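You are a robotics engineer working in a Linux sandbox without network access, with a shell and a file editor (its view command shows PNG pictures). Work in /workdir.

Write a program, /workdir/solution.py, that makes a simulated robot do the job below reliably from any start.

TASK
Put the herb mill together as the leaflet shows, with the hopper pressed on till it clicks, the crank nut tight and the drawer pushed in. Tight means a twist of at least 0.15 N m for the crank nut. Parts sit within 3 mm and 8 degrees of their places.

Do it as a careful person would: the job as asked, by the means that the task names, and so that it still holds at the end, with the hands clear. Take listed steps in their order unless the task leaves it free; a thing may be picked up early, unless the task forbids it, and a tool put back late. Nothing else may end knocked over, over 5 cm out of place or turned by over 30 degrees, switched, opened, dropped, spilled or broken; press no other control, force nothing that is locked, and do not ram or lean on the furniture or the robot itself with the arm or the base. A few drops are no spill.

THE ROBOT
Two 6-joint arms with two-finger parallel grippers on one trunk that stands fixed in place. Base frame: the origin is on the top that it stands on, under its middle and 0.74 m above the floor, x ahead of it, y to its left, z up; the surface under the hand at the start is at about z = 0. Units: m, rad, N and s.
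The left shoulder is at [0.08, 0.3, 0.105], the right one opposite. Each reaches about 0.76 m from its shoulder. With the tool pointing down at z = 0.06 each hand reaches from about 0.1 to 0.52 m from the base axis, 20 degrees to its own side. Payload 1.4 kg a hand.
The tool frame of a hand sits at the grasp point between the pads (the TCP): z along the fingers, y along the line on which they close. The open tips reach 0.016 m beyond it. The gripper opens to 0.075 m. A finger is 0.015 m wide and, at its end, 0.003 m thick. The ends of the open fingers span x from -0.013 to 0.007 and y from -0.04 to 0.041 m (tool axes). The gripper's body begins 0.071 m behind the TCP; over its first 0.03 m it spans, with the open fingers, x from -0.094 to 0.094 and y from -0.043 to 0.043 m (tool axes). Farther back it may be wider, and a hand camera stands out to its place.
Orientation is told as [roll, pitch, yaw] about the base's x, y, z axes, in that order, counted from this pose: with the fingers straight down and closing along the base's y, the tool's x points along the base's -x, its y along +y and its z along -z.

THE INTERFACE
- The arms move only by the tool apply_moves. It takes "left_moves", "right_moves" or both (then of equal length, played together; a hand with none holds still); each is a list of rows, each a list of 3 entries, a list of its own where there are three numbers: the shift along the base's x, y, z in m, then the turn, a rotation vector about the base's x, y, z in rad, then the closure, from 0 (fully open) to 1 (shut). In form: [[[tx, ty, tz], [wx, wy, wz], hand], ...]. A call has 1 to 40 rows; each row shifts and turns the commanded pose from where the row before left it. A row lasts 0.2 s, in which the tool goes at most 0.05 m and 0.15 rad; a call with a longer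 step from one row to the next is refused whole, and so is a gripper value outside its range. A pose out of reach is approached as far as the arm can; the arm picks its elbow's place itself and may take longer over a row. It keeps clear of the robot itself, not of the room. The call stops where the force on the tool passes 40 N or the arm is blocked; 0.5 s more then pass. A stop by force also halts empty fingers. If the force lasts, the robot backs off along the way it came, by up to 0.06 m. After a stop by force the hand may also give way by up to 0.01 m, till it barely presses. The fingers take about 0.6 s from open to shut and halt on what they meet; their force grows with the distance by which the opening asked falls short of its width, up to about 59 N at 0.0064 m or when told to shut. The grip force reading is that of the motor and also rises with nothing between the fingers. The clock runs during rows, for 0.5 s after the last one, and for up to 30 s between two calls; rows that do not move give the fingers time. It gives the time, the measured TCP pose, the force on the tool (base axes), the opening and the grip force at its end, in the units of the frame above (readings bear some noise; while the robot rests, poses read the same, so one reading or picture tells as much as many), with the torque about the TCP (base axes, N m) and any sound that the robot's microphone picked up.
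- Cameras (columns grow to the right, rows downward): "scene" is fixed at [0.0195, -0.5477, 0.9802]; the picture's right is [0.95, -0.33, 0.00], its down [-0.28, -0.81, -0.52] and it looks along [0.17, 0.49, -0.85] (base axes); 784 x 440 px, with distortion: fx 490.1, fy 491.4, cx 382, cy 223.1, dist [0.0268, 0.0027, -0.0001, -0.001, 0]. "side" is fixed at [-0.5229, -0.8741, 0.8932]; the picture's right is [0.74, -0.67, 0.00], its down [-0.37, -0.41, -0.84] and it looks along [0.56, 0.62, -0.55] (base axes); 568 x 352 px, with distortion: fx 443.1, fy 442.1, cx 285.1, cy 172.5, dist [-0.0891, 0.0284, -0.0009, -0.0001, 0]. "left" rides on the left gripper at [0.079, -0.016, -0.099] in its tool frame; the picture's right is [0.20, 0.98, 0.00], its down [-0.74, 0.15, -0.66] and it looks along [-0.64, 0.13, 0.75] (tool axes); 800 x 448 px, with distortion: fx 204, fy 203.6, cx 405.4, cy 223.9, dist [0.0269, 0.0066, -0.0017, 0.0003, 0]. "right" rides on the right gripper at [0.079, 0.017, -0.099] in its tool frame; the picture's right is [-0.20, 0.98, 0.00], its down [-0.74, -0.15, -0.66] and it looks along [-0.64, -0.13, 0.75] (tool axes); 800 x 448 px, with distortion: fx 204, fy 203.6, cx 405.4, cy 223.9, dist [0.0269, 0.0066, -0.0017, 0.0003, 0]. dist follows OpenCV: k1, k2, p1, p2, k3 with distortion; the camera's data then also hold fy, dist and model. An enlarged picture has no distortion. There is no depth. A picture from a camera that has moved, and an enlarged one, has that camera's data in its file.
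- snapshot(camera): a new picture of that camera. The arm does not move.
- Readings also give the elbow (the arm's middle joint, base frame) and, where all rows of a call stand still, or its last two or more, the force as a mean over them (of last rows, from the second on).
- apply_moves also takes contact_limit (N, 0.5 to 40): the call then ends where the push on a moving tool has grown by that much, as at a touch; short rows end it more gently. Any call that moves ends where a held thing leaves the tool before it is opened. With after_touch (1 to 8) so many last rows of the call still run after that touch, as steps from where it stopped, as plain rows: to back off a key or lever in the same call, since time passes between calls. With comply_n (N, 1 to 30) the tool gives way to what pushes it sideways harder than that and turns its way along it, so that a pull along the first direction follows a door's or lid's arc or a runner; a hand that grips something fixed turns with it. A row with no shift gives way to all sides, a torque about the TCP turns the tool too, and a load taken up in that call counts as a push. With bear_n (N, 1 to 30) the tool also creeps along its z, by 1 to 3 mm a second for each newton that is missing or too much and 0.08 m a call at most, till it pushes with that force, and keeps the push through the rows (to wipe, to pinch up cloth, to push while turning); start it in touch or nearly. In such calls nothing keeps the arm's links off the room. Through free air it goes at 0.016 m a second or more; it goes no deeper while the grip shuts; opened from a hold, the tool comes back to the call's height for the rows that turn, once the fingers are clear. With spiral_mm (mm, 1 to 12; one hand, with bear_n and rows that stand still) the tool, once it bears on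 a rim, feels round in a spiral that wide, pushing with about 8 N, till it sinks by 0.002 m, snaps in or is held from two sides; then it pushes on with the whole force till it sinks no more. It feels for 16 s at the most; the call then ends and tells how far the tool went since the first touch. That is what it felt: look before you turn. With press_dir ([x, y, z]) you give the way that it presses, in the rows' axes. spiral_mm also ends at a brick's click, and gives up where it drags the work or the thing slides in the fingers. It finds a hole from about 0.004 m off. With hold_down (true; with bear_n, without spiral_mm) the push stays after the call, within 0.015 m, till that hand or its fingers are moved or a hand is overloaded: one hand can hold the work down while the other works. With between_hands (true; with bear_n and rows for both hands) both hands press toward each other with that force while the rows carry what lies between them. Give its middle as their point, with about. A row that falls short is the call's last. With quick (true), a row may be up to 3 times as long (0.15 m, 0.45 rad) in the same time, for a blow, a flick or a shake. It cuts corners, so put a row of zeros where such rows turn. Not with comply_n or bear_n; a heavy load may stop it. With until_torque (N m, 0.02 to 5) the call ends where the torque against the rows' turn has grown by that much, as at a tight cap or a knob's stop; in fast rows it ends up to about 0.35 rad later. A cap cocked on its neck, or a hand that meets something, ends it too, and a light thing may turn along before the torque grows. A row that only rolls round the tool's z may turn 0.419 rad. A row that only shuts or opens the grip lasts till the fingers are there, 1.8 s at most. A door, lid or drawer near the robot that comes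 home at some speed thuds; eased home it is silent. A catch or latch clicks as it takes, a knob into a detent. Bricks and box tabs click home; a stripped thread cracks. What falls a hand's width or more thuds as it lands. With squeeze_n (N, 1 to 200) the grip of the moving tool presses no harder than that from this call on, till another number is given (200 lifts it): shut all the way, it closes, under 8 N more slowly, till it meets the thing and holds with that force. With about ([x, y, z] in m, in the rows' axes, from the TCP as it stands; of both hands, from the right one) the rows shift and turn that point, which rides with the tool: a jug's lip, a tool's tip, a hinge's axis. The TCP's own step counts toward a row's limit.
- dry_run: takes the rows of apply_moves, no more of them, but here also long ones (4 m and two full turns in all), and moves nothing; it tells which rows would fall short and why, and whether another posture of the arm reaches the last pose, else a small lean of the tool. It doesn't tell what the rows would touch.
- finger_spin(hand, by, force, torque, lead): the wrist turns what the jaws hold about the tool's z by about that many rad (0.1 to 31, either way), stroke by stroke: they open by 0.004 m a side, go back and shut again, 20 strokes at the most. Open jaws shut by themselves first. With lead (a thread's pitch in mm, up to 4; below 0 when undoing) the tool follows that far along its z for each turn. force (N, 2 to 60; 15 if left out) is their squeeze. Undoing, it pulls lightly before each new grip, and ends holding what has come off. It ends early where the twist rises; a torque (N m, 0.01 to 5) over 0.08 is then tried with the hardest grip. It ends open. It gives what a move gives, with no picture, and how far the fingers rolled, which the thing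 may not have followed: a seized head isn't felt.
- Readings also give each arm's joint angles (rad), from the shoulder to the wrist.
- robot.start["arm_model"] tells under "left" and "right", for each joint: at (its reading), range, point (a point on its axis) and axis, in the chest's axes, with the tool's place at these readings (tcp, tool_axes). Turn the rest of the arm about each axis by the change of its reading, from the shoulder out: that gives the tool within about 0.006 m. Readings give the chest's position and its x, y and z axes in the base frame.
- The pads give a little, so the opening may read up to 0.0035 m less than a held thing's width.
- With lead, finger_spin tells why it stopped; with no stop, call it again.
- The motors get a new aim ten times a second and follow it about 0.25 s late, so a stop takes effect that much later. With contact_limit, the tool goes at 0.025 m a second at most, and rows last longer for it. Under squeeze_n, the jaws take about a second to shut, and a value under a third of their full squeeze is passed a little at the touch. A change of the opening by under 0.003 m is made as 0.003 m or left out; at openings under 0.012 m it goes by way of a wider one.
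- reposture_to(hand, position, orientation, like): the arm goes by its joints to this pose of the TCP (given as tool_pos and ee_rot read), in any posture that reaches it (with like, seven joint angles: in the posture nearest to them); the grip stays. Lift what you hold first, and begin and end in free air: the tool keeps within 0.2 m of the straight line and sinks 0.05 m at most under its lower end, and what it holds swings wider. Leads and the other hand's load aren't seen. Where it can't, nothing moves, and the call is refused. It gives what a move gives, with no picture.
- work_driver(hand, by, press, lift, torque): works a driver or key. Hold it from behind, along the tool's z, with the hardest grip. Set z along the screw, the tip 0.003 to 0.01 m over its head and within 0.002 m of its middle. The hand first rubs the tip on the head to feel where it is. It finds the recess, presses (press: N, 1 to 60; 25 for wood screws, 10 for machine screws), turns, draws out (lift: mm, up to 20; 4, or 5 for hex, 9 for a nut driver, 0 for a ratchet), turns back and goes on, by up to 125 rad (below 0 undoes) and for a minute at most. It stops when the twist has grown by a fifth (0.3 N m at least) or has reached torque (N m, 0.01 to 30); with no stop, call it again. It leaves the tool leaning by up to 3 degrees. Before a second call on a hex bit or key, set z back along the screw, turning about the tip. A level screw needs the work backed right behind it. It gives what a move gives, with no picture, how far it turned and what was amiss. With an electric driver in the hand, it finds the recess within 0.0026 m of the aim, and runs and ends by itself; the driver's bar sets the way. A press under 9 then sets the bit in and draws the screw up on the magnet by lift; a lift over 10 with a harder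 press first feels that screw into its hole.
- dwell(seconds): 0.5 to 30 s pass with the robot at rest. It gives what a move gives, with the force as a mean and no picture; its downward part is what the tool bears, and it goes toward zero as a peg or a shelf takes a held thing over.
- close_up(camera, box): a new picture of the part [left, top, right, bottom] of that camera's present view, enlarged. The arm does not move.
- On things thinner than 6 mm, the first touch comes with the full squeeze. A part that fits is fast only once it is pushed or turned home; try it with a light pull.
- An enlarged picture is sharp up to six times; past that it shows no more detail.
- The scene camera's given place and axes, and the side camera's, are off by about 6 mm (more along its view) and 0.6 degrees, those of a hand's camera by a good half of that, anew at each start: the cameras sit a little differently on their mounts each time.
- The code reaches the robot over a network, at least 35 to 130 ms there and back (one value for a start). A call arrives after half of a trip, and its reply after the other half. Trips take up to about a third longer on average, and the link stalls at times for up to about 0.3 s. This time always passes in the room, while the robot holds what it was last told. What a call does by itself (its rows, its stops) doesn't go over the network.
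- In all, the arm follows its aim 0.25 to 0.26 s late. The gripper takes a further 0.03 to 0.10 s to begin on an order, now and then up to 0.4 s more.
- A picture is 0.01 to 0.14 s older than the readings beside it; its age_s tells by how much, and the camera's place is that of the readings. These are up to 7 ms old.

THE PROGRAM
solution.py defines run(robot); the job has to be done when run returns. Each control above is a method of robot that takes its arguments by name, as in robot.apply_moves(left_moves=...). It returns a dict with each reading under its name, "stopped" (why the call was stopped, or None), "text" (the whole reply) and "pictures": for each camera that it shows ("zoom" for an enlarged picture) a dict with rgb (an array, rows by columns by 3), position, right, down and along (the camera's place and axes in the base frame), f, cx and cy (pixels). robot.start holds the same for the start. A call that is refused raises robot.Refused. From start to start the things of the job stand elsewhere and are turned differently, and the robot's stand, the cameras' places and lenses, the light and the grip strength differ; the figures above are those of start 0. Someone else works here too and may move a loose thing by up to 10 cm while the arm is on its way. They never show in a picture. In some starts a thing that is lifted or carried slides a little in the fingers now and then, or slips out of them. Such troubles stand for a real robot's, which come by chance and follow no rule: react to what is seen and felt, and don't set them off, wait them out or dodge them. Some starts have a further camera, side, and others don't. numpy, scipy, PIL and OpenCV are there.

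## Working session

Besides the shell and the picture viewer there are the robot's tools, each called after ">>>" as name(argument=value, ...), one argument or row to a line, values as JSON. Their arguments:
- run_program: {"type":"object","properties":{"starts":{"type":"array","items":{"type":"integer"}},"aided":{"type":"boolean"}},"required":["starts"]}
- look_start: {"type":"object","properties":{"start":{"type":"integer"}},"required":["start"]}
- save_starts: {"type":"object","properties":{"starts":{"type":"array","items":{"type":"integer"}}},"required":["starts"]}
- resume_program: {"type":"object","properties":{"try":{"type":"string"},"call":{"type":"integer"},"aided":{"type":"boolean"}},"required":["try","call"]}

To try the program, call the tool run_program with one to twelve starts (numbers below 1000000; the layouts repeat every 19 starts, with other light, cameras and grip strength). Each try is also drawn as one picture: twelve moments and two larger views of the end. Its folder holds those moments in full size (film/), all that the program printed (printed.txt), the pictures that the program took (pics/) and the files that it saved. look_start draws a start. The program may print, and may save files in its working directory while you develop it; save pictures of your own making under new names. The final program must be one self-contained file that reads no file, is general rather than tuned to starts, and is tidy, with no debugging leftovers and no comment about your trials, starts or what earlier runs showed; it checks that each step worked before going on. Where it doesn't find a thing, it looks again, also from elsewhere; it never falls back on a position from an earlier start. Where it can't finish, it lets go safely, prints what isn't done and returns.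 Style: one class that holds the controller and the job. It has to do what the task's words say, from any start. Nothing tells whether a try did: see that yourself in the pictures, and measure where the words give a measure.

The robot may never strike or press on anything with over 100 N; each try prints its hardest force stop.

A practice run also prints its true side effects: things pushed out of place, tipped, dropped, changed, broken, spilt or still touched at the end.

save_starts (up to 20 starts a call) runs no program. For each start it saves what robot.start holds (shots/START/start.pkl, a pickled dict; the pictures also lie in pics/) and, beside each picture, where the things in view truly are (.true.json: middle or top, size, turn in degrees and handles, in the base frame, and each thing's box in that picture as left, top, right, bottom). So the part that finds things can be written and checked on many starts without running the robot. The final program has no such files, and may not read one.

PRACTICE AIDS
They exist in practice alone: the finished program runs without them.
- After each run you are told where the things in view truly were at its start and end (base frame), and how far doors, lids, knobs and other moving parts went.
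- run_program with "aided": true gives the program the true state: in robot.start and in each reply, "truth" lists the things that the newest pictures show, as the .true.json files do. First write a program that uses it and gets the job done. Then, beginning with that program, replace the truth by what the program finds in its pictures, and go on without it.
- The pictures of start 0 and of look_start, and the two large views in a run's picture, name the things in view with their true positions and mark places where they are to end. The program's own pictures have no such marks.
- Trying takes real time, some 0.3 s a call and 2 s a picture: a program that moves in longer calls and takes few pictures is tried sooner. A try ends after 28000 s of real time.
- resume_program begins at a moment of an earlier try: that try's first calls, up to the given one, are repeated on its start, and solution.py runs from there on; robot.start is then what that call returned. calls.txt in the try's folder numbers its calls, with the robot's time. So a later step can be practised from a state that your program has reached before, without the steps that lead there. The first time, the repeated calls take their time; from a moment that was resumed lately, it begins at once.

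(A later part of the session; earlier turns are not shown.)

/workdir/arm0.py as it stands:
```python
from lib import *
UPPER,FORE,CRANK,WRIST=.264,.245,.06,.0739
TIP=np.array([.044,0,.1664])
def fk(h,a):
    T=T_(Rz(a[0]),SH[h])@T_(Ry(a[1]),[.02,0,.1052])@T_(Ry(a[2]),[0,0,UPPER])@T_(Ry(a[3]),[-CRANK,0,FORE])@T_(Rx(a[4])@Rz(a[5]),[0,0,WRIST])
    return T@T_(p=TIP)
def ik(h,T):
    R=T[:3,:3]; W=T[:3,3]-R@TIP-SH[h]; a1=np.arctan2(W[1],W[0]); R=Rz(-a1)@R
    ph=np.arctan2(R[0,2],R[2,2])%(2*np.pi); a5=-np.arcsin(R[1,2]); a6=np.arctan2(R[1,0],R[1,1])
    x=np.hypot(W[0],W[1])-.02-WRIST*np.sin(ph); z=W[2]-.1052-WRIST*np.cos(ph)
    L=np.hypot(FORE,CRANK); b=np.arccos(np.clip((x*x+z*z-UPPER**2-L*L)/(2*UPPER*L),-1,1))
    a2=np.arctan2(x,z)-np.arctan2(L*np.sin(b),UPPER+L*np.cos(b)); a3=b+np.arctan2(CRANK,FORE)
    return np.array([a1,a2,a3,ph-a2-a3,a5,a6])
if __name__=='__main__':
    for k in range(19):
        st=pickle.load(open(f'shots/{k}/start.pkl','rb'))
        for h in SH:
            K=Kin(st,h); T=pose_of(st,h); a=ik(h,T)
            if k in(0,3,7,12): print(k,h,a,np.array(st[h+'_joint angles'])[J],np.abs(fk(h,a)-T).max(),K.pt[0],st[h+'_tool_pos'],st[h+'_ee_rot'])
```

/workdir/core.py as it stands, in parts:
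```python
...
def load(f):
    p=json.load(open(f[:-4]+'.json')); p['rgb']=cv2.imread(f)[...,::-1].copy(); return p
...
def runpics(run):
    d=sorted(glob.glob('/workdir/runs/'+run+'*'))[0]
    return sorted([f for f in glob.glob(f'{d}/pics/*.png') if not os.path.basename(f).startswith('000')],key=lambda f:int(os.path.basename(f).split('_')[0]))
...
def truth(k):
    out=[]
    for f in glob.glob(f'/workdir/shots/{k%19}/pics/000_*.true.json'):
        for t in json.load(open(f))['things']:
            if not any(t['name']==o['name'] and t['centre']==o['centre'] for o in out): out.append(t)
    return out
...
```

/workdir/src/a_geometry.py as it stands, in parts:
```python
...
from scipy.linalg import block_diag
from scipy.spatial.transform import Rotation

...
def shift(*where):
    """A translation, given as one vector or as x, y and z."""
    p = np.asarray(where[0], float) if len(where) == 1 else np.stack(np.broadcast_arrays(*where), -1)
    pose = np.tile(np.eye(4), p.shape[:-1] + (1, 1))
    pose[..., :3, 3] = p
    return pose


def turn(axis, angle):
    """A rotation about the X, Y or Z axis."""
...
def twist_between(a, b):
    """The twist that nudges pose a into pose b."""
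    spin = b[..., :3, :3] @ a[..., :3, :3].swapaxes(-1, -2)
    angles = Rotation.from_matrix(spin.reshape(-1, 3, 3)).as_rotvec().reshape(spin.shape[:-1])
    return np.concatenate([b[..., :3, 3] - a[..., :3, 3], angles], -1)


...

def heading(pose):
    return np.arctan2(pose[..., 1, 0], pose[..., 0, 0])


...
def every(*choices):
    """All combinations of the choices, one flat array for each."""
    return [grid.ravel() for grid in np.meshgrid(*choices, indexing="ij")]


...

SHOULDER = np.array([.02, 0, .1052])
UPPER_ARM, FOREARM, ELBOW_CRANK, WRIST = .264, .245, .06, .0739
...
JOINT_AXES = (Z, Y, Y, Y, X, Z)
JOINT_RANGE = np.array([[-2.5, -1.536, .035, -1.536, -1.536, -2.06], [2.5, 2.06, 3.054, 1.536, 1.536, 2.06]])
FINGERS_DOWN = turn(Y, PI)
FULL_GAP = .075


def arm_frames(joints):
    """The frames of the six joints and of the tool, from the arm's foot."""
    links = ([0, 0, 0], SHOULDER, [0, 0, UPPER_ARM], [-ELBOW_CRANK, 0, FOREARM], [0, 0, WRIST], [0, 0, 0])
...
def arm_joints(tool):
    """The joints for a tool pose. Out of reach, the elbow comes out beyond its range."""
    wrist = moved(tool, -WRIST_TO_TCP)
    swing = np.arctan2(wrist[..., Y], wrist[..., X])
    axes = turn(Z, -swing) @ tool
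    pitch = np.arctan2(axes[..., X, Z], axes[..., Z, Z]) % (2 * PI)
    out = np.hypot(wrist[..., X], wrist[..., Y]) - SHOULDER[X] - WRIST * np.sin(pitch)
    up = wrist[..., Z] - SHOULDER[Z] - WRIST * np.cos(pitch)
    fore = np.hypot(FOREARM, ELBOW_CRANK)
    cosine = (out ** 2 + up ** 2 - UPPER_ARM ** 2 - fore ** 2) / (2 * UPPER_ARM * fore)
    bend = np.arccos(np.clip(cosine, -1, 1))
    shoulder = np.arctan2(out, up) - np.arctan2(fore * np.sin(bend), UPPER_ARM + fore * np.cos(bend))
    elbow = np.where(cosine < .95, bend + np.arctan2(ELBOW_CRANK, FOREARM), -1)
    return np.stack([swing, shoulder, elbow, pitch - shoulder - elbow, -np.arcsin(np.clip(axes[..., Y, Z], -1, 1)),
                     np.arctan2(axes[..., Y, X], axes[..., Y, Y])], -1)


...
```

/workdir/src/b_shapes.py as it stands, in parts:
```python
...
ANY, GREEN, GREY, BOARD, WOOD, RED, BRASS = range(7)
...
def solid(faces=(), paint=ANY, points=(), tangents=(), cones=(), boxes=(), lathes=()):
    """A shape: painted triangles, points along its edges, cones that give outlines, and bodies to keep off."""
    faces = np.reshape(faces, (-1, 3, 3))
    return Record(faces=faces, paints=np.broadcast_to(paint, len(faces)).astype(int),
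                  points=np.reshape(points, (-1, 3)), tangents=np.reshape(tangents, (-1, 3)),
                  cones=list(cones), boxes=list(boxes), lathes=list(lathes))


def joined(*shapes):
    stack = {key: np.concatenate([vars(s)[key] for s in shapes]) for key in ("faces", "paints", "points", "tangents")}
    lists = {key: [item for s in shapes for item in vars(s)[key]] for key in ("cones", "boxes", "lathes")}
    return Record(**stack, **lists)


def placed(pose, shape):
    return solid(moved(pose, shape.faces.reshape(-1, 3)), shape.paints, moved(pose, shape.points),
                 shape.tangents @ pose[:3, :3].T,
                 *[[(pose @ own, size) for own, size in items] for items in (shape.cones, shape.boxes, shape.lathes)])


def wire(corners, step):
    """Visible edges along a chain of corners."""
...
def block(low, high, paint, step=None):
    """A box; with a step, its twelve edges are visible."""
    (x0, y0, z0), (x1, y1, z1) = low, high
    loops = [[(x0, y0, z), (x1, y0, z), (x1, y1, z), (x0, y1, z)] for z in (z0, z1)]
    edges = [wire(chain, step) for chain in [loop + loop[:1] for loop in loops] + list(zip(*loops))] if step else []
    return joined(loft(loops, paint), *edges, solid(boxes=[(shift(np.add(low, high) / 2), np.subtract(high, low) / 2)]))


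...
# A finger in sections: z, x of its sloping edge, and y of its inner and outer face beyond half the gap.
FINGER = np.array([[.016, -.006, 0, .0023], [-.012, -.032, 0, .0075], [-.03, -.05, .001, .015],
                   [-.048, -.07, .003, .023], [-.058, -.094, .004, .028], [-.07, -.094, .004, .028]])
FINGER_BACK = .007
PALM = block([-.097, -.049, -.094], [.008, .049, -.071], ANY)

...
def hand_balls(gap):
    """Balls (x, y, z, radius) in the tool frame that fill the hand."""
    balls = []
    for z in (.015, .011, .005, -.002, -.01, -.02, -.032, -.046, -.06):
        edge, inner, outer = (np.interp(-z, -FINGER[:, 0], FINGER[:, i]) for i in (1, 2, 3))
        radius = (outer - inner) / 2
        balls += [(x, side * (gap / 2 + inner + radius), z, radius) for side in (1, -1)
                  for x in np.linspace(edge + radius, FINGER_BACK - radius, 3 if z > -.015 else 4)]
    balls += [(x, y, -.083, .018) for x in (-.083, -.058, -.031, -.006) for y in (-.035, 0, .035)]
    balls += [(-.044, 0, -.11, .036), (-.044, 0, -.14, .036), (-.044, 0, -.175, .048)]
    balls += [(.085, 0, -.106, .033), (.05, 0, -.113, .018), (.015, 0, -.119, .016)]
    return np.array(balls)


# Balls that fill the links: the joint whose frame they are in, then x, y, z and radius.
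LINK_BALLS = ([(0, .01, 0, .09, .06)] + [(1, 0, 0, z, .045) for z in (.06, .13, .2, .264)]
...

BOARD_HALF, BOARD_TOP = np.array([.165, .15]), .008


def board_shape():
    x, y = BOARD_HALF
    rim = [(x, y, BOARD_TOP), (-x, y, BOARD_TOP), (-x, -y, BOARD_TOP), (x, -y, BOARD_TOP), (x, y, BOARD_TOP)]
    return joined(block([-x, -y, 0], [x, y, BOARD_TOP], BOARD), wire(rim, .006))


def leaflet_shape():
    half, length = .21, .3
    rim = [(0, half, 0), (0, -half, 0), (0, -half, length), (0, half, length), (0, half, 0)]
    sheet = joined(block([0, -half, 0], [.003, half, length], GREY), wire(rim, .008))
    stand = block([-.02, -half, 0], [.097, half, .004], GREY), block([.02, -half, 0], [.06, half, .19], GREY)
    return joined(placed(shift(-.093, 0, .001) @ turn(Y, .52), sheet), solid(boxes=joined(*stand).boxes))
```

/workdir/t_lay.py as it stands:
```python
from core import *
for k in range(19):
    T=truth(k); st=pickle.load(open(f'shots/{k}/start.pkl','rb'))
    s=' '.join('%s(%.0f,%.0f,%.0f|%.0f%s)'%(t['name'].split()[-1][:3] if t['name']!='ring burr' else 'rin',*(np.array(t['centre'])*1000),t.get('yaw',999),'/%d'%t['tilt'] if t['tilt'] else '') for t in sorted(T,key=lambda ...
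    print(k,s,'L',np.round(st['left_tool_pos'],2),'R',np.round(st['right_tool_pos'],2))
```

View /workdir/v/a.png

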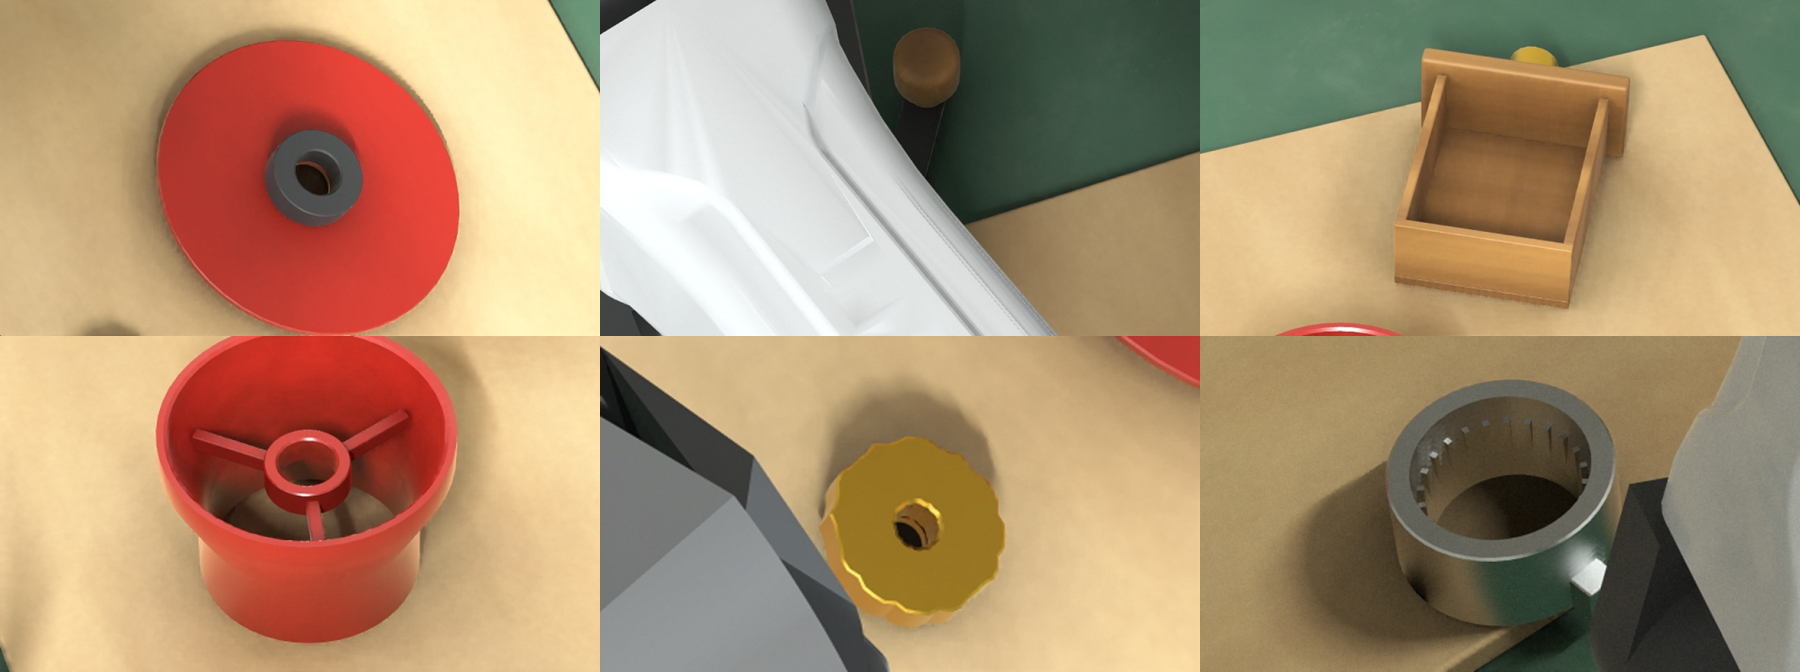

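```bash
cd /workdir; sed -i "s/if t\['tilt'\] else/if t.get('tilt') else/" t_lay.py; python3 t_lay.py; python3 -c "
from core import *
for k in (2,5,10,14):
  for t in truth(k):
    if 'bush' in t['name'] or 'spindle' in t['name']: print(k,t)
"; cat runs/008_start0/printed.txt | head -5; python3 - <<'E'
import pickle
st=pickle.load(open('/workdir/shots/0/start.pkl','rb')); print(st.keys()); print(st['text'][:1500])
E
```

```text
0 bas(356,-25,35|-60) boa(316,277,9|-90) boa(318,-303,4|-90) rin(200,41,12|-126) bus(327,-212,18|-63) cra(145,-132,17|58) dra(370,364,27|150) hop(253,221,38|-71) lid(378,-376,19|75) nut(293,-415,15|-161) spi(130,167,56|5) L [0.4  0.29 0.11] R [ 0.4  -0.29  0.12]
1 bas(361,-128,35|-107) boa(335,175,9|-91) boa(325,-405,4|-91) rin(187,-72,12|-111) bus(631,-447,10|-152) cra(162,-450,25|-38) dra(225,197,27|-87) hop(421,204,38|13) lid(423,-573,16|68/8) nut(436,-288,15|-97) spi(379,343,56|61) L [0.4  0.29 0.11] R [ 0.4  -0.29  0.12]
2 bas(346,87,35|36) boa(350,372,9|-91) boa(344,-208,4|-91) rin(457,361,20|-65) bus(401,-380,12|175/90) cra(225,-311,25|-104) dra(178,382,26|-1/10) hop(441,484,38|123) lid(397,-98,19|-113) nut(473,-237,15|134) spi(359,298,64|156) tow(279,-704,28|999) tub(296,-685,30|-90) L [0.4  0.29 0.11] R [ 0.4  -0.29  0.12]
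3 bas(388,204,35|2) boa(314,494,9|-87) boa(345,-86,4|-87) rin(184,342,20|-145) bus(356,54,18|158) cra(387,-77,25|-8) dra(482,488,27|101/11) hop(451,609,38|73) lid(187,57,16|-12/7) nut(494,-122,15|-37) spi(360,403,64|-171) tow(279,-604,28|999) tub(296,-585,30|-90) L [0.19 0.63 0.11] R [ 0.4  -0.29  0.12]
4 bas(375,-5,35|-22) boa(346,258,9|-90) boa(346,-322,4|-90) rin(377,412,19|95/15) bus(324,-258,18|132) cra(204,-287,25|62) dra(249,260,27|57) hop(452,265,38|158) lid(423,-190,19|-78) nut(401,-277,15|68) spi(220,63,56|160) L [0.4  0.29 0.11] R [ 0.4  -0.29  0.12]
5 bas(307,4,35|94) boa(375,285,9|-94) boa(332,-293,4|-94) rin(503,291,20|-15) bus(535,-290,10|85/180) cra(215,-291,25|-25) dra(303,323,27|-157) hop(562,380,36|91/10) lid(359,-237,19|11) nut(194,-190,15|-97) spi(376,155,64|-49) L [0.4  0.29 0.12] R [ 0.4  -0.29  0.12]
6 bas(342,-13,35|-114) boa(361,-305,4|-87) boa(336,275,9|-88) rin(354,164,20|64) bus(286,-300,18|-165) cra(407,-386,25|-85) dra(202,226,27|-20) hop(511,383,36|-164/10) lid(420,-194,19|41) nut(479,-384,15|-102) spi(417,419,64|78) L [0.4  0.29 0.11] R [ 0.4  -0.29  0.12]
7 bas(341,-26,35|52) boa(358,262,9|-93) boa(327,-318,4|-93) rin(425,230,20|111) bus(173,-336,18|60) cra(298,-460,27|-79/12) dra(253,372,27|162) hop(448,349,38|-173) lid(497,-423,17|-31/9) nut(369,-234,15|34) spi(208,227,64|-129) tow(279,-804,28|999) tub(296,-785,30|-90) L [0.4  0.29 0.11] R [ 0.25 -0.48  0.12]
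8 bas(319,85,35|127) boa(346,358,9|-90) boa(346,-222,4|-90) rin(200,302,20|7) bus(209,-306,18|-117) cra(256,-365,25|24) dra(202,458,27|-44) hop(418,411,38|178) lid(248,-134,19|-179) nut(364,-304,15|162) spi(469,-35,56|99) tow(279,-704,28|999) tub(296,-685,30|-90) L [0.4  0.29 0.11] R [ 0.4  -0.29  0.12]
9 bas(362,161,35|159) boa(377,460,9|-92) boa(356,-119,4|-92) rin(386,352,20|-49) bus(206,114,10|-115) cra(202,-184,25|169) dra(211,385,27|-19) hop(290,565,38|151) lid(475,-232,19|-14) nut(193,-77,15|53) spi(221,257,56|-163) tow(279,-604,28|999) tub(296,-585,30|-90) L [0.4  0.29 0.11] R [ 0.4  -0.29  0.12]
10 bas(310,-113,35|-165) boa(376,162,9|-91) boa(364,-418,4|-91) rin(345,63,20|-71) bus(400,-526,18|-90) cra(239,-392,25|12) dra(244,265,27|-54) hop(525,264,38|-168) lid(433,-289,19|138) nut(325,-278,15|-38) spi(616,122,10|127/97) L [0.4  0.29 0.11] R [ 0.4  -0.29  0.12]
11 bas(386,41,35|-91) boa(355,321,9|-89) boa(364,-260,4|-89) rin(213,197,20|139) bus(414,-167,18|-22) cra(496,-392,25|-28) dra(258,372,27|81) hop(381,198,38|48) lid(206,-222,19|-84) nut(486,-259,15|34) spi(232,-19,56|-165) tow(279,-704,28|999) tub(296,-685,30|-90) L [0.4  0.29 0.11] R [ 0.4  -0.29  0.12]
12 bas(340,43,35|-18) boa(346,-238,4|-92) boa(371,342,9|-92) rin(358,212,20|-16) bus(353,-55,10|127/180) cra(200,-187,25|109) dra(507,490,27|67/9) hop(505,361,38|-171) lid(428,-210,19|137) nut(219,-277,15|-83) spi(251,429,64|47) tow(279,-704,28|999) tub(296,-685,30|-90) L [0.21 0.51 0.11] R [ 0.4  -0.29  0.12]
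13 bas(373,257,35|-88) boa(320,574,9|-91) boa(314,-6,4|-91) rin(263,638,20|75) bus(169,117,18|51) cra(414,-43,25|-138) dra(162,652,27|-164) hop(461,594,38|174) lid(366,65,19|9) nut(193,-83,15|-14) spi(259,378,56|-27) tow(279,-504,28|999) tub(296,-485,30|-90) L [0.4  0.29 0.11] R [ 0.4  -0.29  0.12]
14 bas(355,85,35|61) boa(346,358,9|-90) boa(346,-222,4|-90) rin(386,301,20|145) bus(393,-289,18|-111) cra(182,-271,25|-52) dra(196,175,23|5/7) hop(398,399,38|-174) lid(385,-379,17|6/10) nut(298,-54,7|-107) spi(588,330,10|-52/97) tow(279,-704,28|999) tub(296,-685,30|-90) L [0.4  0.29 0.11] R [ 0.4  -0.29  0.12]
15 bas(328,51,35|146) boa(346,358,9|-90) boa(346,-222,4|-90) rin(203,197,18|82/12) bus(191,-102,18|22) cra(317,-275,25|-84) dra(186,414,27|120) hop(362,435,38|-96) lid(352,-135,19|-87) nut(370,-289,15|58) spi(408,228,64|95) tow(279,-704,28|999) tub(296,-685,30|-90) L [0.4  0.29 0.11] R [ 0.4  -0.29  0.12]
16 bas(382,106,35|74) boa(347,-210,4|-89) boa(341,370,9|-89) rin(231,238,20|67) bus(444,-216,18|-111) cra(396,-341,25|144) dra(184,401,27|-86) hop(410,488,38|-31) lid(216,-296,19|109) nut(469,-261,15|-63) spi(455,340,64|-174) tow(279,-704,28|999) tub(296,-685,30|-90) L [0.23 0.5  0.11] R [ 0.4  -0.29  0.12]
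17 bas(398,90,35|77) boa(374,373,9|-92) boa(359,-207,4|-91) rin(239,49,12|24) bus(491,-229,18|43) cra(398,-364,24|-33/14) dra(323,287,27|75) hop(495,464,38|-170) lid(203,-193,19|-176) nut(297,-97,15|65) spi(167,134,56|29) tow(279,-704,28|999) tub(296,-685,30|-90) L [0.4  0.29 0.11] R [ 0.4  -0.29  0.12]
18 bas(371,96,35|103) boa(330,363,9|-89) boa(344,-217,4|-89) rin(308,259,20|102) bus(202,-289,18|-115) cra(413,-372,25|84) dra(210,392,27|-39) hop(439,485,38|-22) lid(190,-80,16|12/8) nut(251,-264,15|-79) spi(313,-30,56|-159) tow(279,-704,28|999) tub(296,-685,30|-90) L [0.4  0.29 0.11] R [ 0.4  -0.29  0.12]
2 {'name': 'burr spindle', 'centre': [0.359, 0.298, 0.064], 'size': [0.031, 0.031, 0.113], 'yaw': 156.0, 'tilt': 0, 'foot_top_z': [0.008, 0.121], 'box': [228, 159, 240, 185]}
2 {'name': 'bearing bush', 'centre': [0.401, -0.38, 0.012], 'size': [0.023, 0.023, 0.019], 'yaw': 175.0, 'tilt': 90, 'foot_top_z': [-0.005, 0.028], 'box': [395, 76, 403, 84]}
5 {'name': 'burr spindle', 'centre': [0.376, 0.155, 0.064], 'size': [0.031, 0.031, 0.113], 'yaw': -49.0, 'tilt': 0, 'foot_top_z': [0.008, 0.121], 'box': [273, 163, 281, 186]}
5 {'name': 'bearing bush', 'centre': [0.535, -0.29, 0.01], 'size': [0.023, 0.023, 0.019], 'yaw': 85.0, 'tilt': 180, 'foot_top_z': [0.0, 0.019], 'box': [407, 225, 418, 237]}
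10 {'name': 'burr spindle', 'centre': [0.616, 0.122, 0.01], 'size': [0.031, 0.031, 0.113], 'yaw': 127.0, 'tilt': 97, 'foot_top_z': [-0.015, 0.034], 'box': [231, 66, 243, 95]}
10 {'name': 'bearing bush', 'centre': [0.4, -0.526, 0.018], 'size': [0.023, 0.023, 0.019], 'yaw': -90.0, 'tilt': 0, 'foot_top_z': [0.008, 0.027]}
14 {'name': 'burr spindle', 'centre': [0.588, 0.33, 0.01], 'size': [0.031, 0.031, 0.113], 'yaw': -52.0, 'tilt': 97, 'foot_top_z': [-0.015, 0.034], 'box': [286, 136, 294, 143]}
14 {'name': 'bearing bush', 'centre': [0.393, -0.289, 0.018], 'size': [0.023, 0.023, 0.019], 'yaw': -111.0, 'tilt': 0, 'foot_top_z': [0.008, 0.027], 'box': [353, 219, 360, 226]}
dict_keys(['stopped', 'text', 't', 'left_tool_pos', 'left_ee_rot', 'left_ft_force', 'left_moment', 'left_finger_gap', 'left_finger_force', 'left_joint angles', 'left_elbow', 'right_tool_pos', 'right_ee_rot', 'right_ft_force', 'right_moment', 'right_finger_gap', 'right_finger_force', 'right_joint angles', 'right_elbow', 'chest position', 'chest axes', 'pictures', 'arm_model'])
t: 0.0
left_tool_pos: [0.3977, 0.2926, 0.113]
left_ee_rot: [-0.017, 0.01, 0.007]
left_ft_force: [0.5, -0.1, -0.1]
left_moment: [-0.01, -0.01, 0.03]
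left_finger_gap: 0.0749
left_finger_force: 0.0
left_joint angles: [0.01, 0.438, 0.0, 1.339, 1.375, 1.553, 0.017]
left_elbow: [0.192, 0.2989, 0.344]
right_tool_pos: [0.3977, -0.2941, 0.1212]
right_ee_rot: [0.013, 0.021, -0.005]
right_ft_force: [-0.4, 0.5, -0.8]
right_moment: [0.04, 0.01, -0.03]
right_finger_gap: 0.0749
right_finger_force: 0.0
right_joint angles: [0.009, 0.452, 0.0, 1.288, 1.422, 1.559, 0.014]
right_elbow: [0.195, -0.299, 0.3429]
chest position: [-0.0, 0.0, 0.1052]
chest axes: [[1.0, 0.0, 0.0], [0.0, 1.0, 0.0], [0.0, 0.0, 1.0]]
```

```bash
cd /workdir; cat m_arm3.py; OMP_NUM_THREADS=1 timeout 300 python3 m_arm3.py 2>&1 | tail -40; python3 - <<'E'
import pickle,numpy as np
for k in range(0,19,3):
    st=pickle.load(open(f'/workdir/shots/{k}/start.pkl','rb'))
    print(k,st['chest position'],[np.round(st['arm_model'][h]['point'][0],4) for h in('left','right')],{c:(np.round(p['position'],2),p['rgb'].shape,round(p['f'])) for c,p in st['pictures'].items() if c in('scene','side')}, round(st['pictures']['left']['f']),st['pictures']['left']['rgb'].shape)
log=pickle.load(open('/workdir/runs/007_start0/log.pkl','rb')); print(len(log)); print(log[3])
E
```

```text
exec(open('m_arm2.py').read().split('for which in')[0])
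for which in (('sag','base'),('sag','base','dir'),('sag','base','len'),('sag','base','axes'),('sag','base','ecc'),('sag','base','dir','len','gain','axes')):
  print(which)
  for k in (0,8,10):
    st=pickle.load(open(f'shots/{k}/start.pkl','rb')); D=pickle.load(open(f'arm{k}.pkl','rb'))
    for h in SH:
        K=Kin(st,h); rows=[]; qp=None
        for hh,Tt,Tr,r,sc,C in D:
            if hh!=h: continue
            q=K.ik(pose_of(r,h),np.array(r[h+'_joint angles'])[J])[0]
            dq=q-(qp if qp is not None else K.ik(tool_pose(h,[.3,SH[h][1],.2],.4))[0]); qp=q
            if sc<.58: continue
            F,S,Nm=feats(K,q,Tr,which); e=np.r_[(Tt-Tr)[:3,3],logr(Tt[:3,:3]@Tr[:3,:3].T)]
            T,P,A=K.chain(q); c=Tr[:3,3]
            if 'dir' in which: F=np.c_[F,F[:,:6]*np.tanh(dq/.03)]; S=np.r_[S,[.01]*6]; Nm+=['dir%d'%j for j in range(6)]
            if 'ecc' in which: F=np.c_[F,F[:,:6]*np.sin(2*q),F[:,:6]*np.cos(2*q)]; S=np.r_[S,[.01]*12]
            if 'len' in which:
                for j in (1,2,3): F=np.c_[F,np.r_[P[j+1]-P[j],0,0,0]]
                F=np.c_[F,np.r_[A[1],0,0,0]]; S=np.r_[S,.01,.01,.03,.003]
            if 'axes' in which:
                for j in (1,2,3,4):
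                    u=np.cross(A[j],P[j+1]-P[j]); u/=np.linalg.norm(u)
                    for a in (u,np.cross(u,A[j])): F=np.c_[F,np.r_[np.cross(a,c-P[j]),a]]; S=np.r_[S,.01]
            rows.append((F,e,np.linalg.inv(C+np.diag([.0007**2]*3+[.002**2]*3)),np.sqrt(np.diag(C)[:3].max())))
        x=np.linalg.solve(sum(F.T@W@F for F,e,W,s in rows)+np.diag(S**-2),sum(F.T@W@e for F,e,W,s in rows))
        res=np.array([e-F@x for F,e,W,s in rows if s<.0012])
        print(' ',k,h[0],len(res),'chi %.1f'%np.mean([(e-F@x)@W@(e-F@x) for F,e,W,s in rows]),np.round(res.std(0)*([1000]*3+[57.3]*3),2),' '.join('%s:%.0f'%(n,a*1000) for n,a in zip(Nm,x) if 'dir' in n or n[0]=='b'))
  0 r 11 chi 17.3 [1.51 0.74 2.58 0.21 0.24 0.36] b0:6 b1:-2 b2:-1 br0:-7 br1:4
  8 l 12 chi 19.5 [1.29 0.78 1.07 0.17 0.22 0.35] b0:4 b1:-1 b2:1 br0:-4 br1:-22
  8 r 9 chi 23.0 [2.   1.74 1.34 0.32 0.35 0.4 ] b0:-3 b1:2 b2:-1 br0:-4 br1:-8
  10 l 9 chi 14.4 [1.03 0.91 0.66 0.15 0.2  0.38] b0:-6 b1:0 b2:-1 br0:1 br1:-2
  10 r 9 chi 16.2 [1.93 1.04 1.92 0.2  0.46 0.23] b0:-8 b1:4 b2:2 br0:-1 br1:-3
('sag', 'base', 'dir')
  0 l 11 chi 6.4 [1.28 1.21 0.64 0.17 0.15 0.23] b0:-2 b1:2 b2:-2 br0:-1 br1:-22 dir0:-3 dir1:1 dir2:0 dir3:-1 dir4:-5 dir5:-3
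  0 r 11 chi 14.4 [1.44 0.66 2.45 0.2  0.21 0.31] b0:7 b1:-1 b2:-0 br0:-2 br1:-2 dir0:-1 dir1:0 dir2:-1 dir3:-3 dir4:-4 dir5:-3
  8 l 12 chi 12.0 [0.97 0.74 1.04 0.1  0.14 0.12] b0:3 b1:0 b2:-0 br0:-3 br1:-21 dir0:-2 dir1:-3 dir2:-2 dir3:-2 dir4:-4 dir5:-4
  8 r 9 chi 12.2 [1.92 1.89 1.5  0.34 0.33 0.18] b0:-5 b1:1 b2:1 br0:-7 br1:-7 dir0:-3 dir1:-0 dir2:-2 dir3:-3 dir4:-4 dir5:-5
  10 l 9 chi 5.1 [0.7  0.41 0.5  0.06 0.14 0.18] b0:-7 b1:-1 b2:-1 br0:-5 br1:-5 dir0:-4 dir1:-1 dir2:-1 dir3:-1 dir4:-4 dir5:-4
  10 r 9 chi 11.8 [1.79 0.67 1.68 0.21 0.42 0.12] b0:-10 b1:4 b2:2 br0:-2 br1:-2 dir0:-3 dir1:-0 dir2:-1 dir3:-1 dir4:-3 dir5:-3
('sag', 'base', 'len')
  0 l 11 chi 11.9 [1.31 1.16 0.67 0.23 0.15 0.31] b0:-1 b1:1 b2:0 br0:-0 br1:-18
  0 r 11 chi 16.4 [1.55 0.68 2.48 0.2  0.24 0.36] b0:6 b1:-1 b2:0 br0:-8 br1:5
  8 l 12 chi 19.2 [1.18 0.81 1.04 0.17 0.21 0.35] b0:4 b1:-1 b2:1 br0:-4 br1:-22
  8 r 9 chi 22.9 [2.02 1.79 1.36 0.32 0.35 0.4 ] b0:-3 b1:2 b2:-0 br0:-4 br1:-7
  10 l 9 chi 14.4 [1.03 0.9  0.65 0.15 0.21 0.38] b0:-6 b1:0 b2:-1 br0:1 br1:-2
  10 r 9 chi 15.4 [1.79 0.95 1.76 0.19 0.43 0.23] b0:-8 b1:4 b2:3 br0:-1 br1:-3
('sag', 'base', 'axes')
  0 l 11 chi 10.1 [1.42 1.13 0.76 0.24 0.16 0.18] b0:-2 b1:1 b2:-0 br0:2 br1:-17
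  0 r 11 chi 14.2 [1.36 0.7  2.53 0.22 0.2  0.28] b0:5 b1:-2 b2:-0 br0:-12 br1:7
  8 l 12 chi 17.0 [1.23 0.68 1.1  0.16 0.23 0.27] b0:3 b1:-1 b2:1 br0:-4 br1:-22
  8 r 9 chi 21.3 [2.03 1.81 1.3  0.32 0.33 0.36] b0:-4 b1:1 b2:0 br0:-6 br1:-5
  10 l 9 chi 12.5 [0.97 0.98 0.74 0.15 0.2  0.36] b0:-6 b1:0 b2:-0 br0:2 br1:-0
  10 r 9 chi 13.5 [1.95 0.89 1.87 0.2  0.45 0.13] b0:-8 b1:4 b2:2 br0:1 br1:-3
('sag', 'base', 'ecc')
  0 l 11 chi 7.2 [1.31 1.09 0.66 0.22 0.2  0.16] b0:-2 b1:2 b2:-1 br0:-1 br1:-23
  0 r 11 chi 13.0 [1.52 0.68 2.52 0.18 0.21 0.26] b0:7 b1:-2 b2:-2 br0:-4 br1:-2
  8 l 12 chi 15.9 [1.32 0.71 1.11 0.2  0.22 0.26] b0:2 b1:-0 b2:1 br0:-5 br1:-25
  8 r 9 chi 13.2 [2.05 1.71 1.35 0.31 0.33 0.24] b0:-7 b1:-0 b2:4 br0:-3 br1:-8
  10 l 9 chi 7.8 [0.9  1.08 0.57 0.07 0.18 0.18] b0:-4 b1:-0 b2:-1 br0:-1 br1:-7
  10 r 9 chi 10.8 [1.76 0.83 1.82 0.16 0.37 0.08] b0:-8 b1:4 b2:1 br0:-2 br1:-6
('sag', 'base', 'dir', 'len', 'gain', 'axes')
  0 l 11 chi 4.6 [1.23 1.05 0.58 0.15 0.16 0.12] b0:-1 b1:1 b2:-2 br0:-1 br1:-24 dir0:-3 dir1:0 dir2:0 dir3:-1 dir4:-4 dir5:-2
  0 r 11 chi 11.1 [1.27 0.65 2.32 0.22 0.2  0.25] b0:6 b1:-1 b2:-1 br0:-6 br1:-3 dir0:-1 dir1:0 dir2:-1 dir3:-2 dir4:-4 dir5:-3
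  8 l 12 chi 10.0 [0.95 0.82 0.92 0.08 0.14 0.12] b0:2 b1:0 b2:-1 br0:-6 br1:-20 dir0:-4 dir1:-4 dir2:-2 dir3:-2 dir4:-3 dir5:-5
  8 r 9 chi 9.9 [1.8  1.79 1.35 0.32 0.33 0.11] b0:-6 b1:-2 b2:1 br0:-5 br1:-6 dir0:-2 dir1:-1 dir2:-3 dir3:-3 dir4:-2 dir5:-4
  10 l 9 chi 3.4 [0.58 0.36 0.55 0.05 0.13 0.13] b0:-5 b1:-1 b2:-3 br0:-4 br1:-3 dir0:-4 dir1:-1 dir2:-1 dir3:-0 dir4:-4 dir5:-3
  10 r 9 chi 9.5 [1.77 0.65 1.48 0.18 0.38 0.03] b0:-9 b1:4 b2:2 br0:1 br1:-3 dir0:-2 dir1:0 dir2:-0 dir3:-2 dir4:-2 dir5:-2
0 [-0.0, 0.0, 0.1052] [array([ 0.06  ,  0.3   , -0.0409]), array([ 0.06  , -0.3   , -0.0409])] {'scene': (array([ 0.02, -0.55,  0.98]), (440, 784, 3), 490), 'side': (array([-0.52, -0.87,  0.89]), (352, 568, 3), 443)} 204 (448, 800, 3)
3 [-0.0001, 0.0001, 0.1051] [array([ 0.06  ,  0.3   , -0.0409]), array([ 0.06  , -0.3   , -0.0409])] {'scene': (array([-0.03, -0.38,  0.93]), (440, 784, 3), 598), 'side': (array([-0.42, -1.15,  1.04]), (352, 568, 3), 443)} 204 (448, 800, 3)
6 [-0.0, 0.0001, 0.1048] [array([ 0.06  ,  0.3   , -0.0409]), array([ 0.06  , -0.3   , -0.0409])] {'scene': (array([-0.21, -0.74,  1.15]), (440, 784, 3), 598), 'side': (array([ 0.73, -0.67,  0.65]), (352, 568, 3), 333)} 204 (448, 800, 3)
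9 [0.0, -0.0001, 0.1051] [array([ 0.06  ,  0.3   , -0.0409]), array([ 0.06  , -0.3   , -0.0409])] {'scene': (array([-0.74, -0.72,  1.34]), (440, 784, 3), 598), 'side': (array([-0.08, -0.52,  0.84]), (352, 568, 3), 433)} 204 (448, 800, 3)
12 [0.0, -0.0001, 0.1052] [array([ 0.06  ,  0.3   , -0.0409]), array([ 0.06  , -0.3   , -0.0409])] {'scene': (array([-0.44, -0.69,  0.84]), (440, 784, 3), 598), 'side': (array([-0.4 , -0.64,  1.51]), (352, 568, 3), 443)} 204 (448, 800, 3)
15 [0.0, 0.0, 0.1051] [array([ 0.06  ,  0.3   , -0.0409]), array([ 0.06  , -0.3   , -0.0409])] {'scene': (array([-0.33, -0.75,  1.51]), (440, 784, 3), 598), 'side': (array([-0.08,  0.53,  0.91]), (352, 568, 3), 332)} 204 (448, 800, 3)
18 [0.0, 0.0001, 0.1049] [array([ 0.06  ,  0.3   , -0.0409]), array([ 0.06  , -0.3   , -0.0409])] {'scene': (array([-0.21, -0.61,  1.28]), (440, 784, 3), 598), 'side': (array([-0.6 , -1.2 ,  1.07]), (352, 568, 3), 443)} 204 (448, 800, 3)Traceback (most recent call last):
  File "<stdin>", line 5, in <module>
FileNotFoundError: [Errno 2] No such file or directory: '/workdir/runs/007_start0/log.pkl'
```

```bash
cd /workdir; df -h . | tail -1; du -sh runs; python3 - <<'E'
from core import *
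fs=runpics('005_start0')
for f in fs[30:35]:
    p=json.load(open(f[:-4]+'.json')); print(os.path.basename(f),p)
log=pickle.load(open(sorted(glob.glob('/workdir/runs/006*/log.pkl'))[0],'rb'))
for l in log:
    if l[0]!='pic': print(l[3]); break
E
grep -h -i "short\|STOP" runs/*/printed.txt | sort | uniq -c | head
```

```text
/dev/vda        252G  1.7G   80G   3% /
199M	runs
083_left.png {'position': [0.2444, 0.1286, 0.2523], 'right': [-0.0772, 0.9833, -0.165], 'down': [0.7167, 0.1697, 0.6763], 'along': [0.693, -0.066, -0.7178], 'f': 204.0, 'cx': 405.4, 'cy': 223.9, 'fy': 203.6, 'dist': [0.0269, 0.0066, -0.0017, 0.0003, 0], 'model': 'radial', 'age_s': 0.051}
085_left.png {'position': [0.338, 0.1727, 0.2784], 'right': [-0.8421, 0.4275, -0.3287], 'down': [0.0434, 0.6613, 0.7489], 'along': [0.5375, 0.6163, -0.5754], 'f': 204.0, 'cx': 405.4, 'cy': 223.9, 'fy': 203.6, 'dist': [0.0269, 0.0066, -0.0017, 0.0003, 0], 'model': 'radial', 'age_s': 0.032}
088_zoom.png {'position': [0.0195, -0.5477, 0.9802], 'right': [0.9457, -0.3251, 0.0], 'down': [-0.2774, -0.807, -0.5214], 'along': [0.1695, 0.4931, -0.8533], 'f': 2757.2, 'cx': 29.1, 'cy': 281.0, 'age_s': 0.067}
089_zoom.png {'position': [0.0195, -0.5477, 0.9802], 'right': [0.9457, -0.3251, 0.0], 'down': [-0.2774, -0.807, -0.5214], 'along': [0.1695, 0.4931, -0.8533], 'f': 7267.4, 'cx': 532.9, 'cy': 356.6, 'age_s': 0.07}
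090_zoom.png {'position': [0.0195, -0.5477, 0.9802], 'right': [0.9457, -0.3251, 0.0], 'down': [-0.2774, -0.807, -0.5214], 'along': [0.1695, 0.4931, -0.8533], 'f': 3826.1, 'cx': 816.6, 'cy': 638.7, 'age_s': 0.064}
{'stopped': None, 'text': "t: 2.6\nleft_tool_pos: [0.397, 0.2931, 0.1138]\nleft_ee_rot: [-0.016, 0.013, 0.009]\nleft_ft_force: [0.3, 0.1, 0.3]\nleft_moment: [0.0, 0.01, 0.04]\nleft_finger_gap: 0.0751\nleft_finger_force: 0.0\nleft_joint angles: [0.01, 0.438, 0.0, 1.335, 1.381, 1.555, 0.019]\nleft_elbow: [0.192, 0.2991, 0.344]\nright_tool_pos: [0.3959, -0.2943, 0.1679]\nright_ee_rot: [0.014, -0.47, -0.002]\nright_ft_force: [4.0, -0.3, 3.4]\nright_moment: [0.06, 0.03, -0.01]\nright_finger_gap: 0.0751\nright_finger_force: 0.0\nright_joint angles: [0.012, -0.012, 0.0, 1.691, 0.993, 1.562, 0.012]\nright_elbow: [0.0771, -0.2999, 0.3689]\nright joints allow a turn about the tool's z of: [2.094, -2.094]\nchest position: [-0.0, -0.0, 0.1051]\nchest axes: [[1.0, 0.0, 0.0], [0.0, 1.0, 0.0], [0.0, 0.0, 1.0]]", 't': 2.6, 'left_tool_pos': [0.397, 0.2931, 0.1138], 'left_ee_rot': [-0.016, 0.013, 0.009], 'left_ft_force': [0.3, 0.1, 0.3], 'left_moment': [0.0, 0.01, 0.04], 'left_finger_gap': 0.0751, 'left_finger_force': 0.0, 'left_joint angles': [0.01, 0.438, 0.0, 1.335, 1.381, 1.555, 0.019], 'left_elbow': [0.192, 0.2991, 0.344], 'right_tool_pos': [0.3959, -0.2943, 0.1679], 'right_ee_rot': [0.014, -0.47, -0.002], 'right_ft_force': [4.0, -0.3, 3.4], 'right_moment': [0.06, 0.03, -0.01], 'right_finger_gap': 0.0751, 'right_finger_force': 0.0, 'right_joint angles': [0.012, -0.012, 0.0, 1.691, 0.993, 1.562, 0.012], 'right_elbow': [0.0771, -0.2999, 0.3689], "right joints allow a turn about the tool's z of": [2.094, -2.094], 'chest position': [-0.0, -0.0, 0.1051], 'chest axes': [[1.0, 0.0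, 0.0], [0.0, 1.0, 0.0], [0.0, 0.0, 1.0]]}
      1 0.20154404640197754 ['stopped', 'text', 'right hand would fall short', 'truth', 'pictures'] right hand would fall short: row 1 (row 1: joint 4 at its end (1 is at the shoulder); short by 0.035 m and 0.0 rad; no clear posture reaches the last pose from here; it does with the tool turned by [0.192, -0.192, 0.0] rad about the base axes)
      1 0.3486135005950928 ['stopped', 'text', 'right hand would fall short', 'truth', 'pictures'] right hand would fall short: row 1 (row 1: joint 4 at its end (1 is at the shoulder); short by 0.485 m and 0.0 rad; no clear posture reaches the last pose from here)
      1 0.8601644039154053 ['stopped', 'text', '2.26 times; it has an f, cx and cy of its own', 'truth', 'pictures'] 2.26 times; it has an f, cx and cy of its own
      1 1.1079552173614502 ['stopped', 'text', 't', 'left_tool_pos', 'left_ee_rot', 'left_ft_force', 'left_mean force', 'left_moment', 'left_finger_gap', 'left_finger_force', 'left_joint angles', 'left_elbow', 'right_tool_pos', 'right_ee_rot', 'right_ft_force', 'right_mean force', 'right_moment', 'right_finger_gap', 'right_finger_force', 'right_joint angles', 'right_elbow', 'chest position', 'chest axes', 'truth', 'pictures'] t: 26.1
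      1 1.458066701889038 ['stopped', 'text', 'taken', 'truth', 'pictures'] taken
      1 STOP stopped in row 31 (left hand): the force on the tool passed its limit at 40 N (the readings are from after the stop); the commanded pose is now the measured one
      1 ['stopped', 'text', 't', 'left_tool_pos', 'left_ee_rot', 'left_ft_force', 'left_moment', 'left_finger_gap', 'left_finger_force', 'left_joint angles', 'left_elbow', 'right_tool_pos', 'right_ee_rot', 'right_ft_force', 'right_moment', 'right_finger_gap', 'right_finger_force', 'right_joint angles', 'right_elbow', 'right hand out of reach, approached as far as the arm can', "right joints allow a turn about the tool's z of", 'chest position', 'chest axes', 'truth', 'pictures']
      1 right hand out of reach, approached as far as the arm can: row 2 (row 2: joint 4 at its end (1 is at the shoulder); short by 0.032 m and 0.0 rad)
```

```bash
cd /workdir; python3 - <<'E'
import re
s=open('src/a_geometry.py').read()
s=s.replace("JOINT_RANGE = np.array([[-2.5, -1.536, .035, -1.536, -1.536, -2.06]","JOINT_RANGE = np.array([[-2.5, -1.536, .5, -1.536, -1.536, -2.06]")
s=s.replace("    elbow = np.where(cosine < .95, bend + np.arctan2(ELBOW_CRANK, FOREARM), -1)\n","    elbow = bend + np.arctan2(ELBOW_CRANK, FOREARM)\n")
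s=s.replace("Out of reach, the elbow comes out beyond its range.","Out of reach, the elbow comes out below its range.")
s=s.replace("from scipy.spatial.transform import Rotation","from scipy.spatial.distance import cdist\nfrom scipy.spatial.transform import Rotation")
s=s.replace('''def heading(pose):''','''def pose_from(position, axes):
    pose = shift(position)
    pose[:3, :3] = Rotation.from_matrix(axes).as_matrix()
    return pose


def heading(pose):''')
s=s.replace('''SHOULDER = np.array''','''SIDES = ("left", "right")
OTHER = {"left": "right", "right": "left"}
FEET = {"left": shift(.06, .3, 0), "right": shift(.06, -.3, 0)}
SHOULDER = np.array''')
s=s.replace('''FULL_GAP = .075
''','''FULL_GAP = .075
LAG = np.array([.009, .017, .017, .017, .014, .014])
BACKLASH = np.array([-.003, -.001, -.001, -.002, -.004, -.0035])
DRIFT = .004
''')
s+='''

def rows_between(a, b, pace):
    """Twists that take the tool from joints a to joints b, each within that share of a row's limits."""
    def steps(count):
        poses = arm_frames(np.linspace(a, b, count + 1))[-1]
        return twist_between(poses[:-1], poses[1:])

    rough = steps(6)
    longest = max(norm(rough[:, :3], axis=1).max() / .05, norm(rough[:, 3:], axis=1).max() / .15)
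    return steps(int(6 * longest / pace) + 1)
'''
open('src/a_geometry.py','w').write(s)

s=open('src/b_shapes.py').read()
s=s.replace('''FINGER = np.array([[.016, -.006, 0, .0023], [-.012, -.032, 0, .0075], [-.03, -.05, .001, .015],
                   [-.048, -.07, .003, .023], [-.058, -.094, .004, .028], [-.07, -.094, .004, .028]])
FINGER_BACK = .007''','''FINGER = np.array([[.013, -.006, 0, .0023], [-.015, -.032, 0, .0075], [-.033, -.05, .001, .015],
                   [-.051, -.07, .003, .023], [-.061, -.094, .004, .028], [-.073, -.094, .004, .028]])
FINGER_TIP, FINGER_BACK = FINGER[0, 0], .007''')
s=s.replace("PALM = block([-.097, -.049, -.094], [.008, .049, -.071], ANY)","PALM = block([-.097, -.049, -.097], [.008, .049, -.073], ANY)")
s=s.replace("for z in (.015, .011, .005, -.002, -.01, -.02, -.032, -.046, -.06):","for z in (.012, .008, .002, -.005, -.013, -.023, -.035, -.049, -.063):")
s=s.replace("balls += [(x, y, -.083, .018)","balls += [(x, y, -.085, .018)")
s=s.replace('''def board_shape():
    x, y = BOARD_HALF
    rim = [(x, y, BOARD_TOP), (-x, y, BOARD_TOP), (-x, -y, BOARD_TOP), (x, -y, BOARD_TOP), (x, y, BOARD_TOP)]
    return joined(block([-x, -y, 0], [x, y, BOARD_TOP], BOARD), wire(rim, .006))


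def leaflet_shape():
    half, length = .21, .3
    rim = [(0, half, 0), (0, -half, 0), (0, -half, length), (0, half, length), (0, half, 0)]
    sheet = joined(block([0, -half, 0], [.003, half, length], GREY), wire(rim, .008))
    stand = block([-.02, -half, 0], [.097, half, .004], GREY), block([.02, -half, 0], [.06, half, .19], GREY)
    return joined(placed(shift(-.093, 0, .001) @ turn(Y, .52), sheet), solid(boxes=joined(*stand).boxes))
''','''def bench_shape():
    """The two boards, with the leaflet and the walls round them, about the point between the boards."""
    x, y = BOARD_HALF
    rim = [(x, y, BOARD_TOP), (-x, y, BOARD_TOP), (-x, -y, BOARD_TOP), (x, -y, BOARD_TOP), (x, y, BOARD_TOP)]
    board = joined(block([-x, -y, 0], [x, y, BOARD_TOP], BOARD), wire(rim, .006))
    unseen = joined(block([.24, -.21, 0], [.36, .21, .004], ANY), block([.28, -.21, 0], [.32, .21, .19], ANY),
                    block([.37, -1, 0], [1, 1, 1], ANY), block([-1, .57, 0], [1, 1, 1], ANY),
                    block([-.25, -.95, 0], [.15, -.6, .07], ANY))
    return joined(placed(shift(0, BOARD_OFFSET, 0), board), placed(shift(0, -BOARD_OFFSET, 0), board), LEAFLET,
                  solid(boxes=unseen.boxes))


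def ground_height(points):
    """The height of the bench under points that are given in its frame."""
    return BOARD_TOP * ((np.abs(points[..., X]) < BOARD_HALF[X])
                        & (np.abs(np.abs(points[..., Y]) - BOARD_OFFSET) < BOARD_HALF[Y]))
''')
s=s.replace("BOARD_HALF, BOARD_TOP = np.array([.165, .15]), .008\n","BOARD_HALF, BOARD_OFFSET, BOARD_TOP = np.array([.165, .15]), .29, .008\nLEAFLET = placed(shift(.169, 0, .001) @ turn(Y, .52), block([0, -.21, 0], [.003, .21, .3], ANY))\nCAMERA_POLE = block([-.045, -.045, 0], [.045, .045, 1], ANY)\n")
s=s.replace('''# Balls that fill the links''','''def ball_faces(centres, radii):
    """Rough skins for balls."""
    corners = np.stack(every(*[(-1.25, 1.25)] * 3), -1)[:, :, None] * np.eye(3)
    return (centres[:, None, None] + radii[:, None, None, None] * corners).reshape(-1, 3, 3)


# Balls that fill the links''')
open('src/b_shapes.py','w').write(s)
E
python3 - <<'E'
import sys; sys.path.insert(0,'/workdir')
import os; os.chdir('/workdir')
from core import *
import arm0, lib
rng=np.random.default_rng(0)
q=np.array([.3,.2,1.5,1.0,.3,-.5])
T=arm_frames(q)[-1]; print(arm_joints(T)-q); print(FEET['left']@T-arm0.fk('left',q))
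print(rows_between(q,q+.4,.7).shape)
for k in (0,3,8):
    for t in truth(k):
        if t['name'] in('parts board','leaflet'): print(k,t['name'],t['centre'],t['yaw'])
E
```

```text
[-0.  0.  0. -0. -0. -0.]
[[-0. -0.  0.  0.]
 [-0.  0. -0.  0.]
 [ 0.  0. -0. -0.]
 [ 0.  0.  0.  0.]]
(11, 6)
0 parts board [0.316, 0.277, 0.009] -90.0
0 parts board [0.318, -0.303, 0.004] -90.0
0 leaflet [0.578, -0.012, 0.133] -90.0
3 parts board [0.314, 0.494, 0.009] -87.0
3 parts board [0.345, -0.086, 0.004] -87.0
8 parts board [0.346, 0.358, 0.009] -90.0
8 parts board [0.346, -0.222, 0.004] -90.0
8 leaflet [0.607, 0.068, 0.133] -90.0
```

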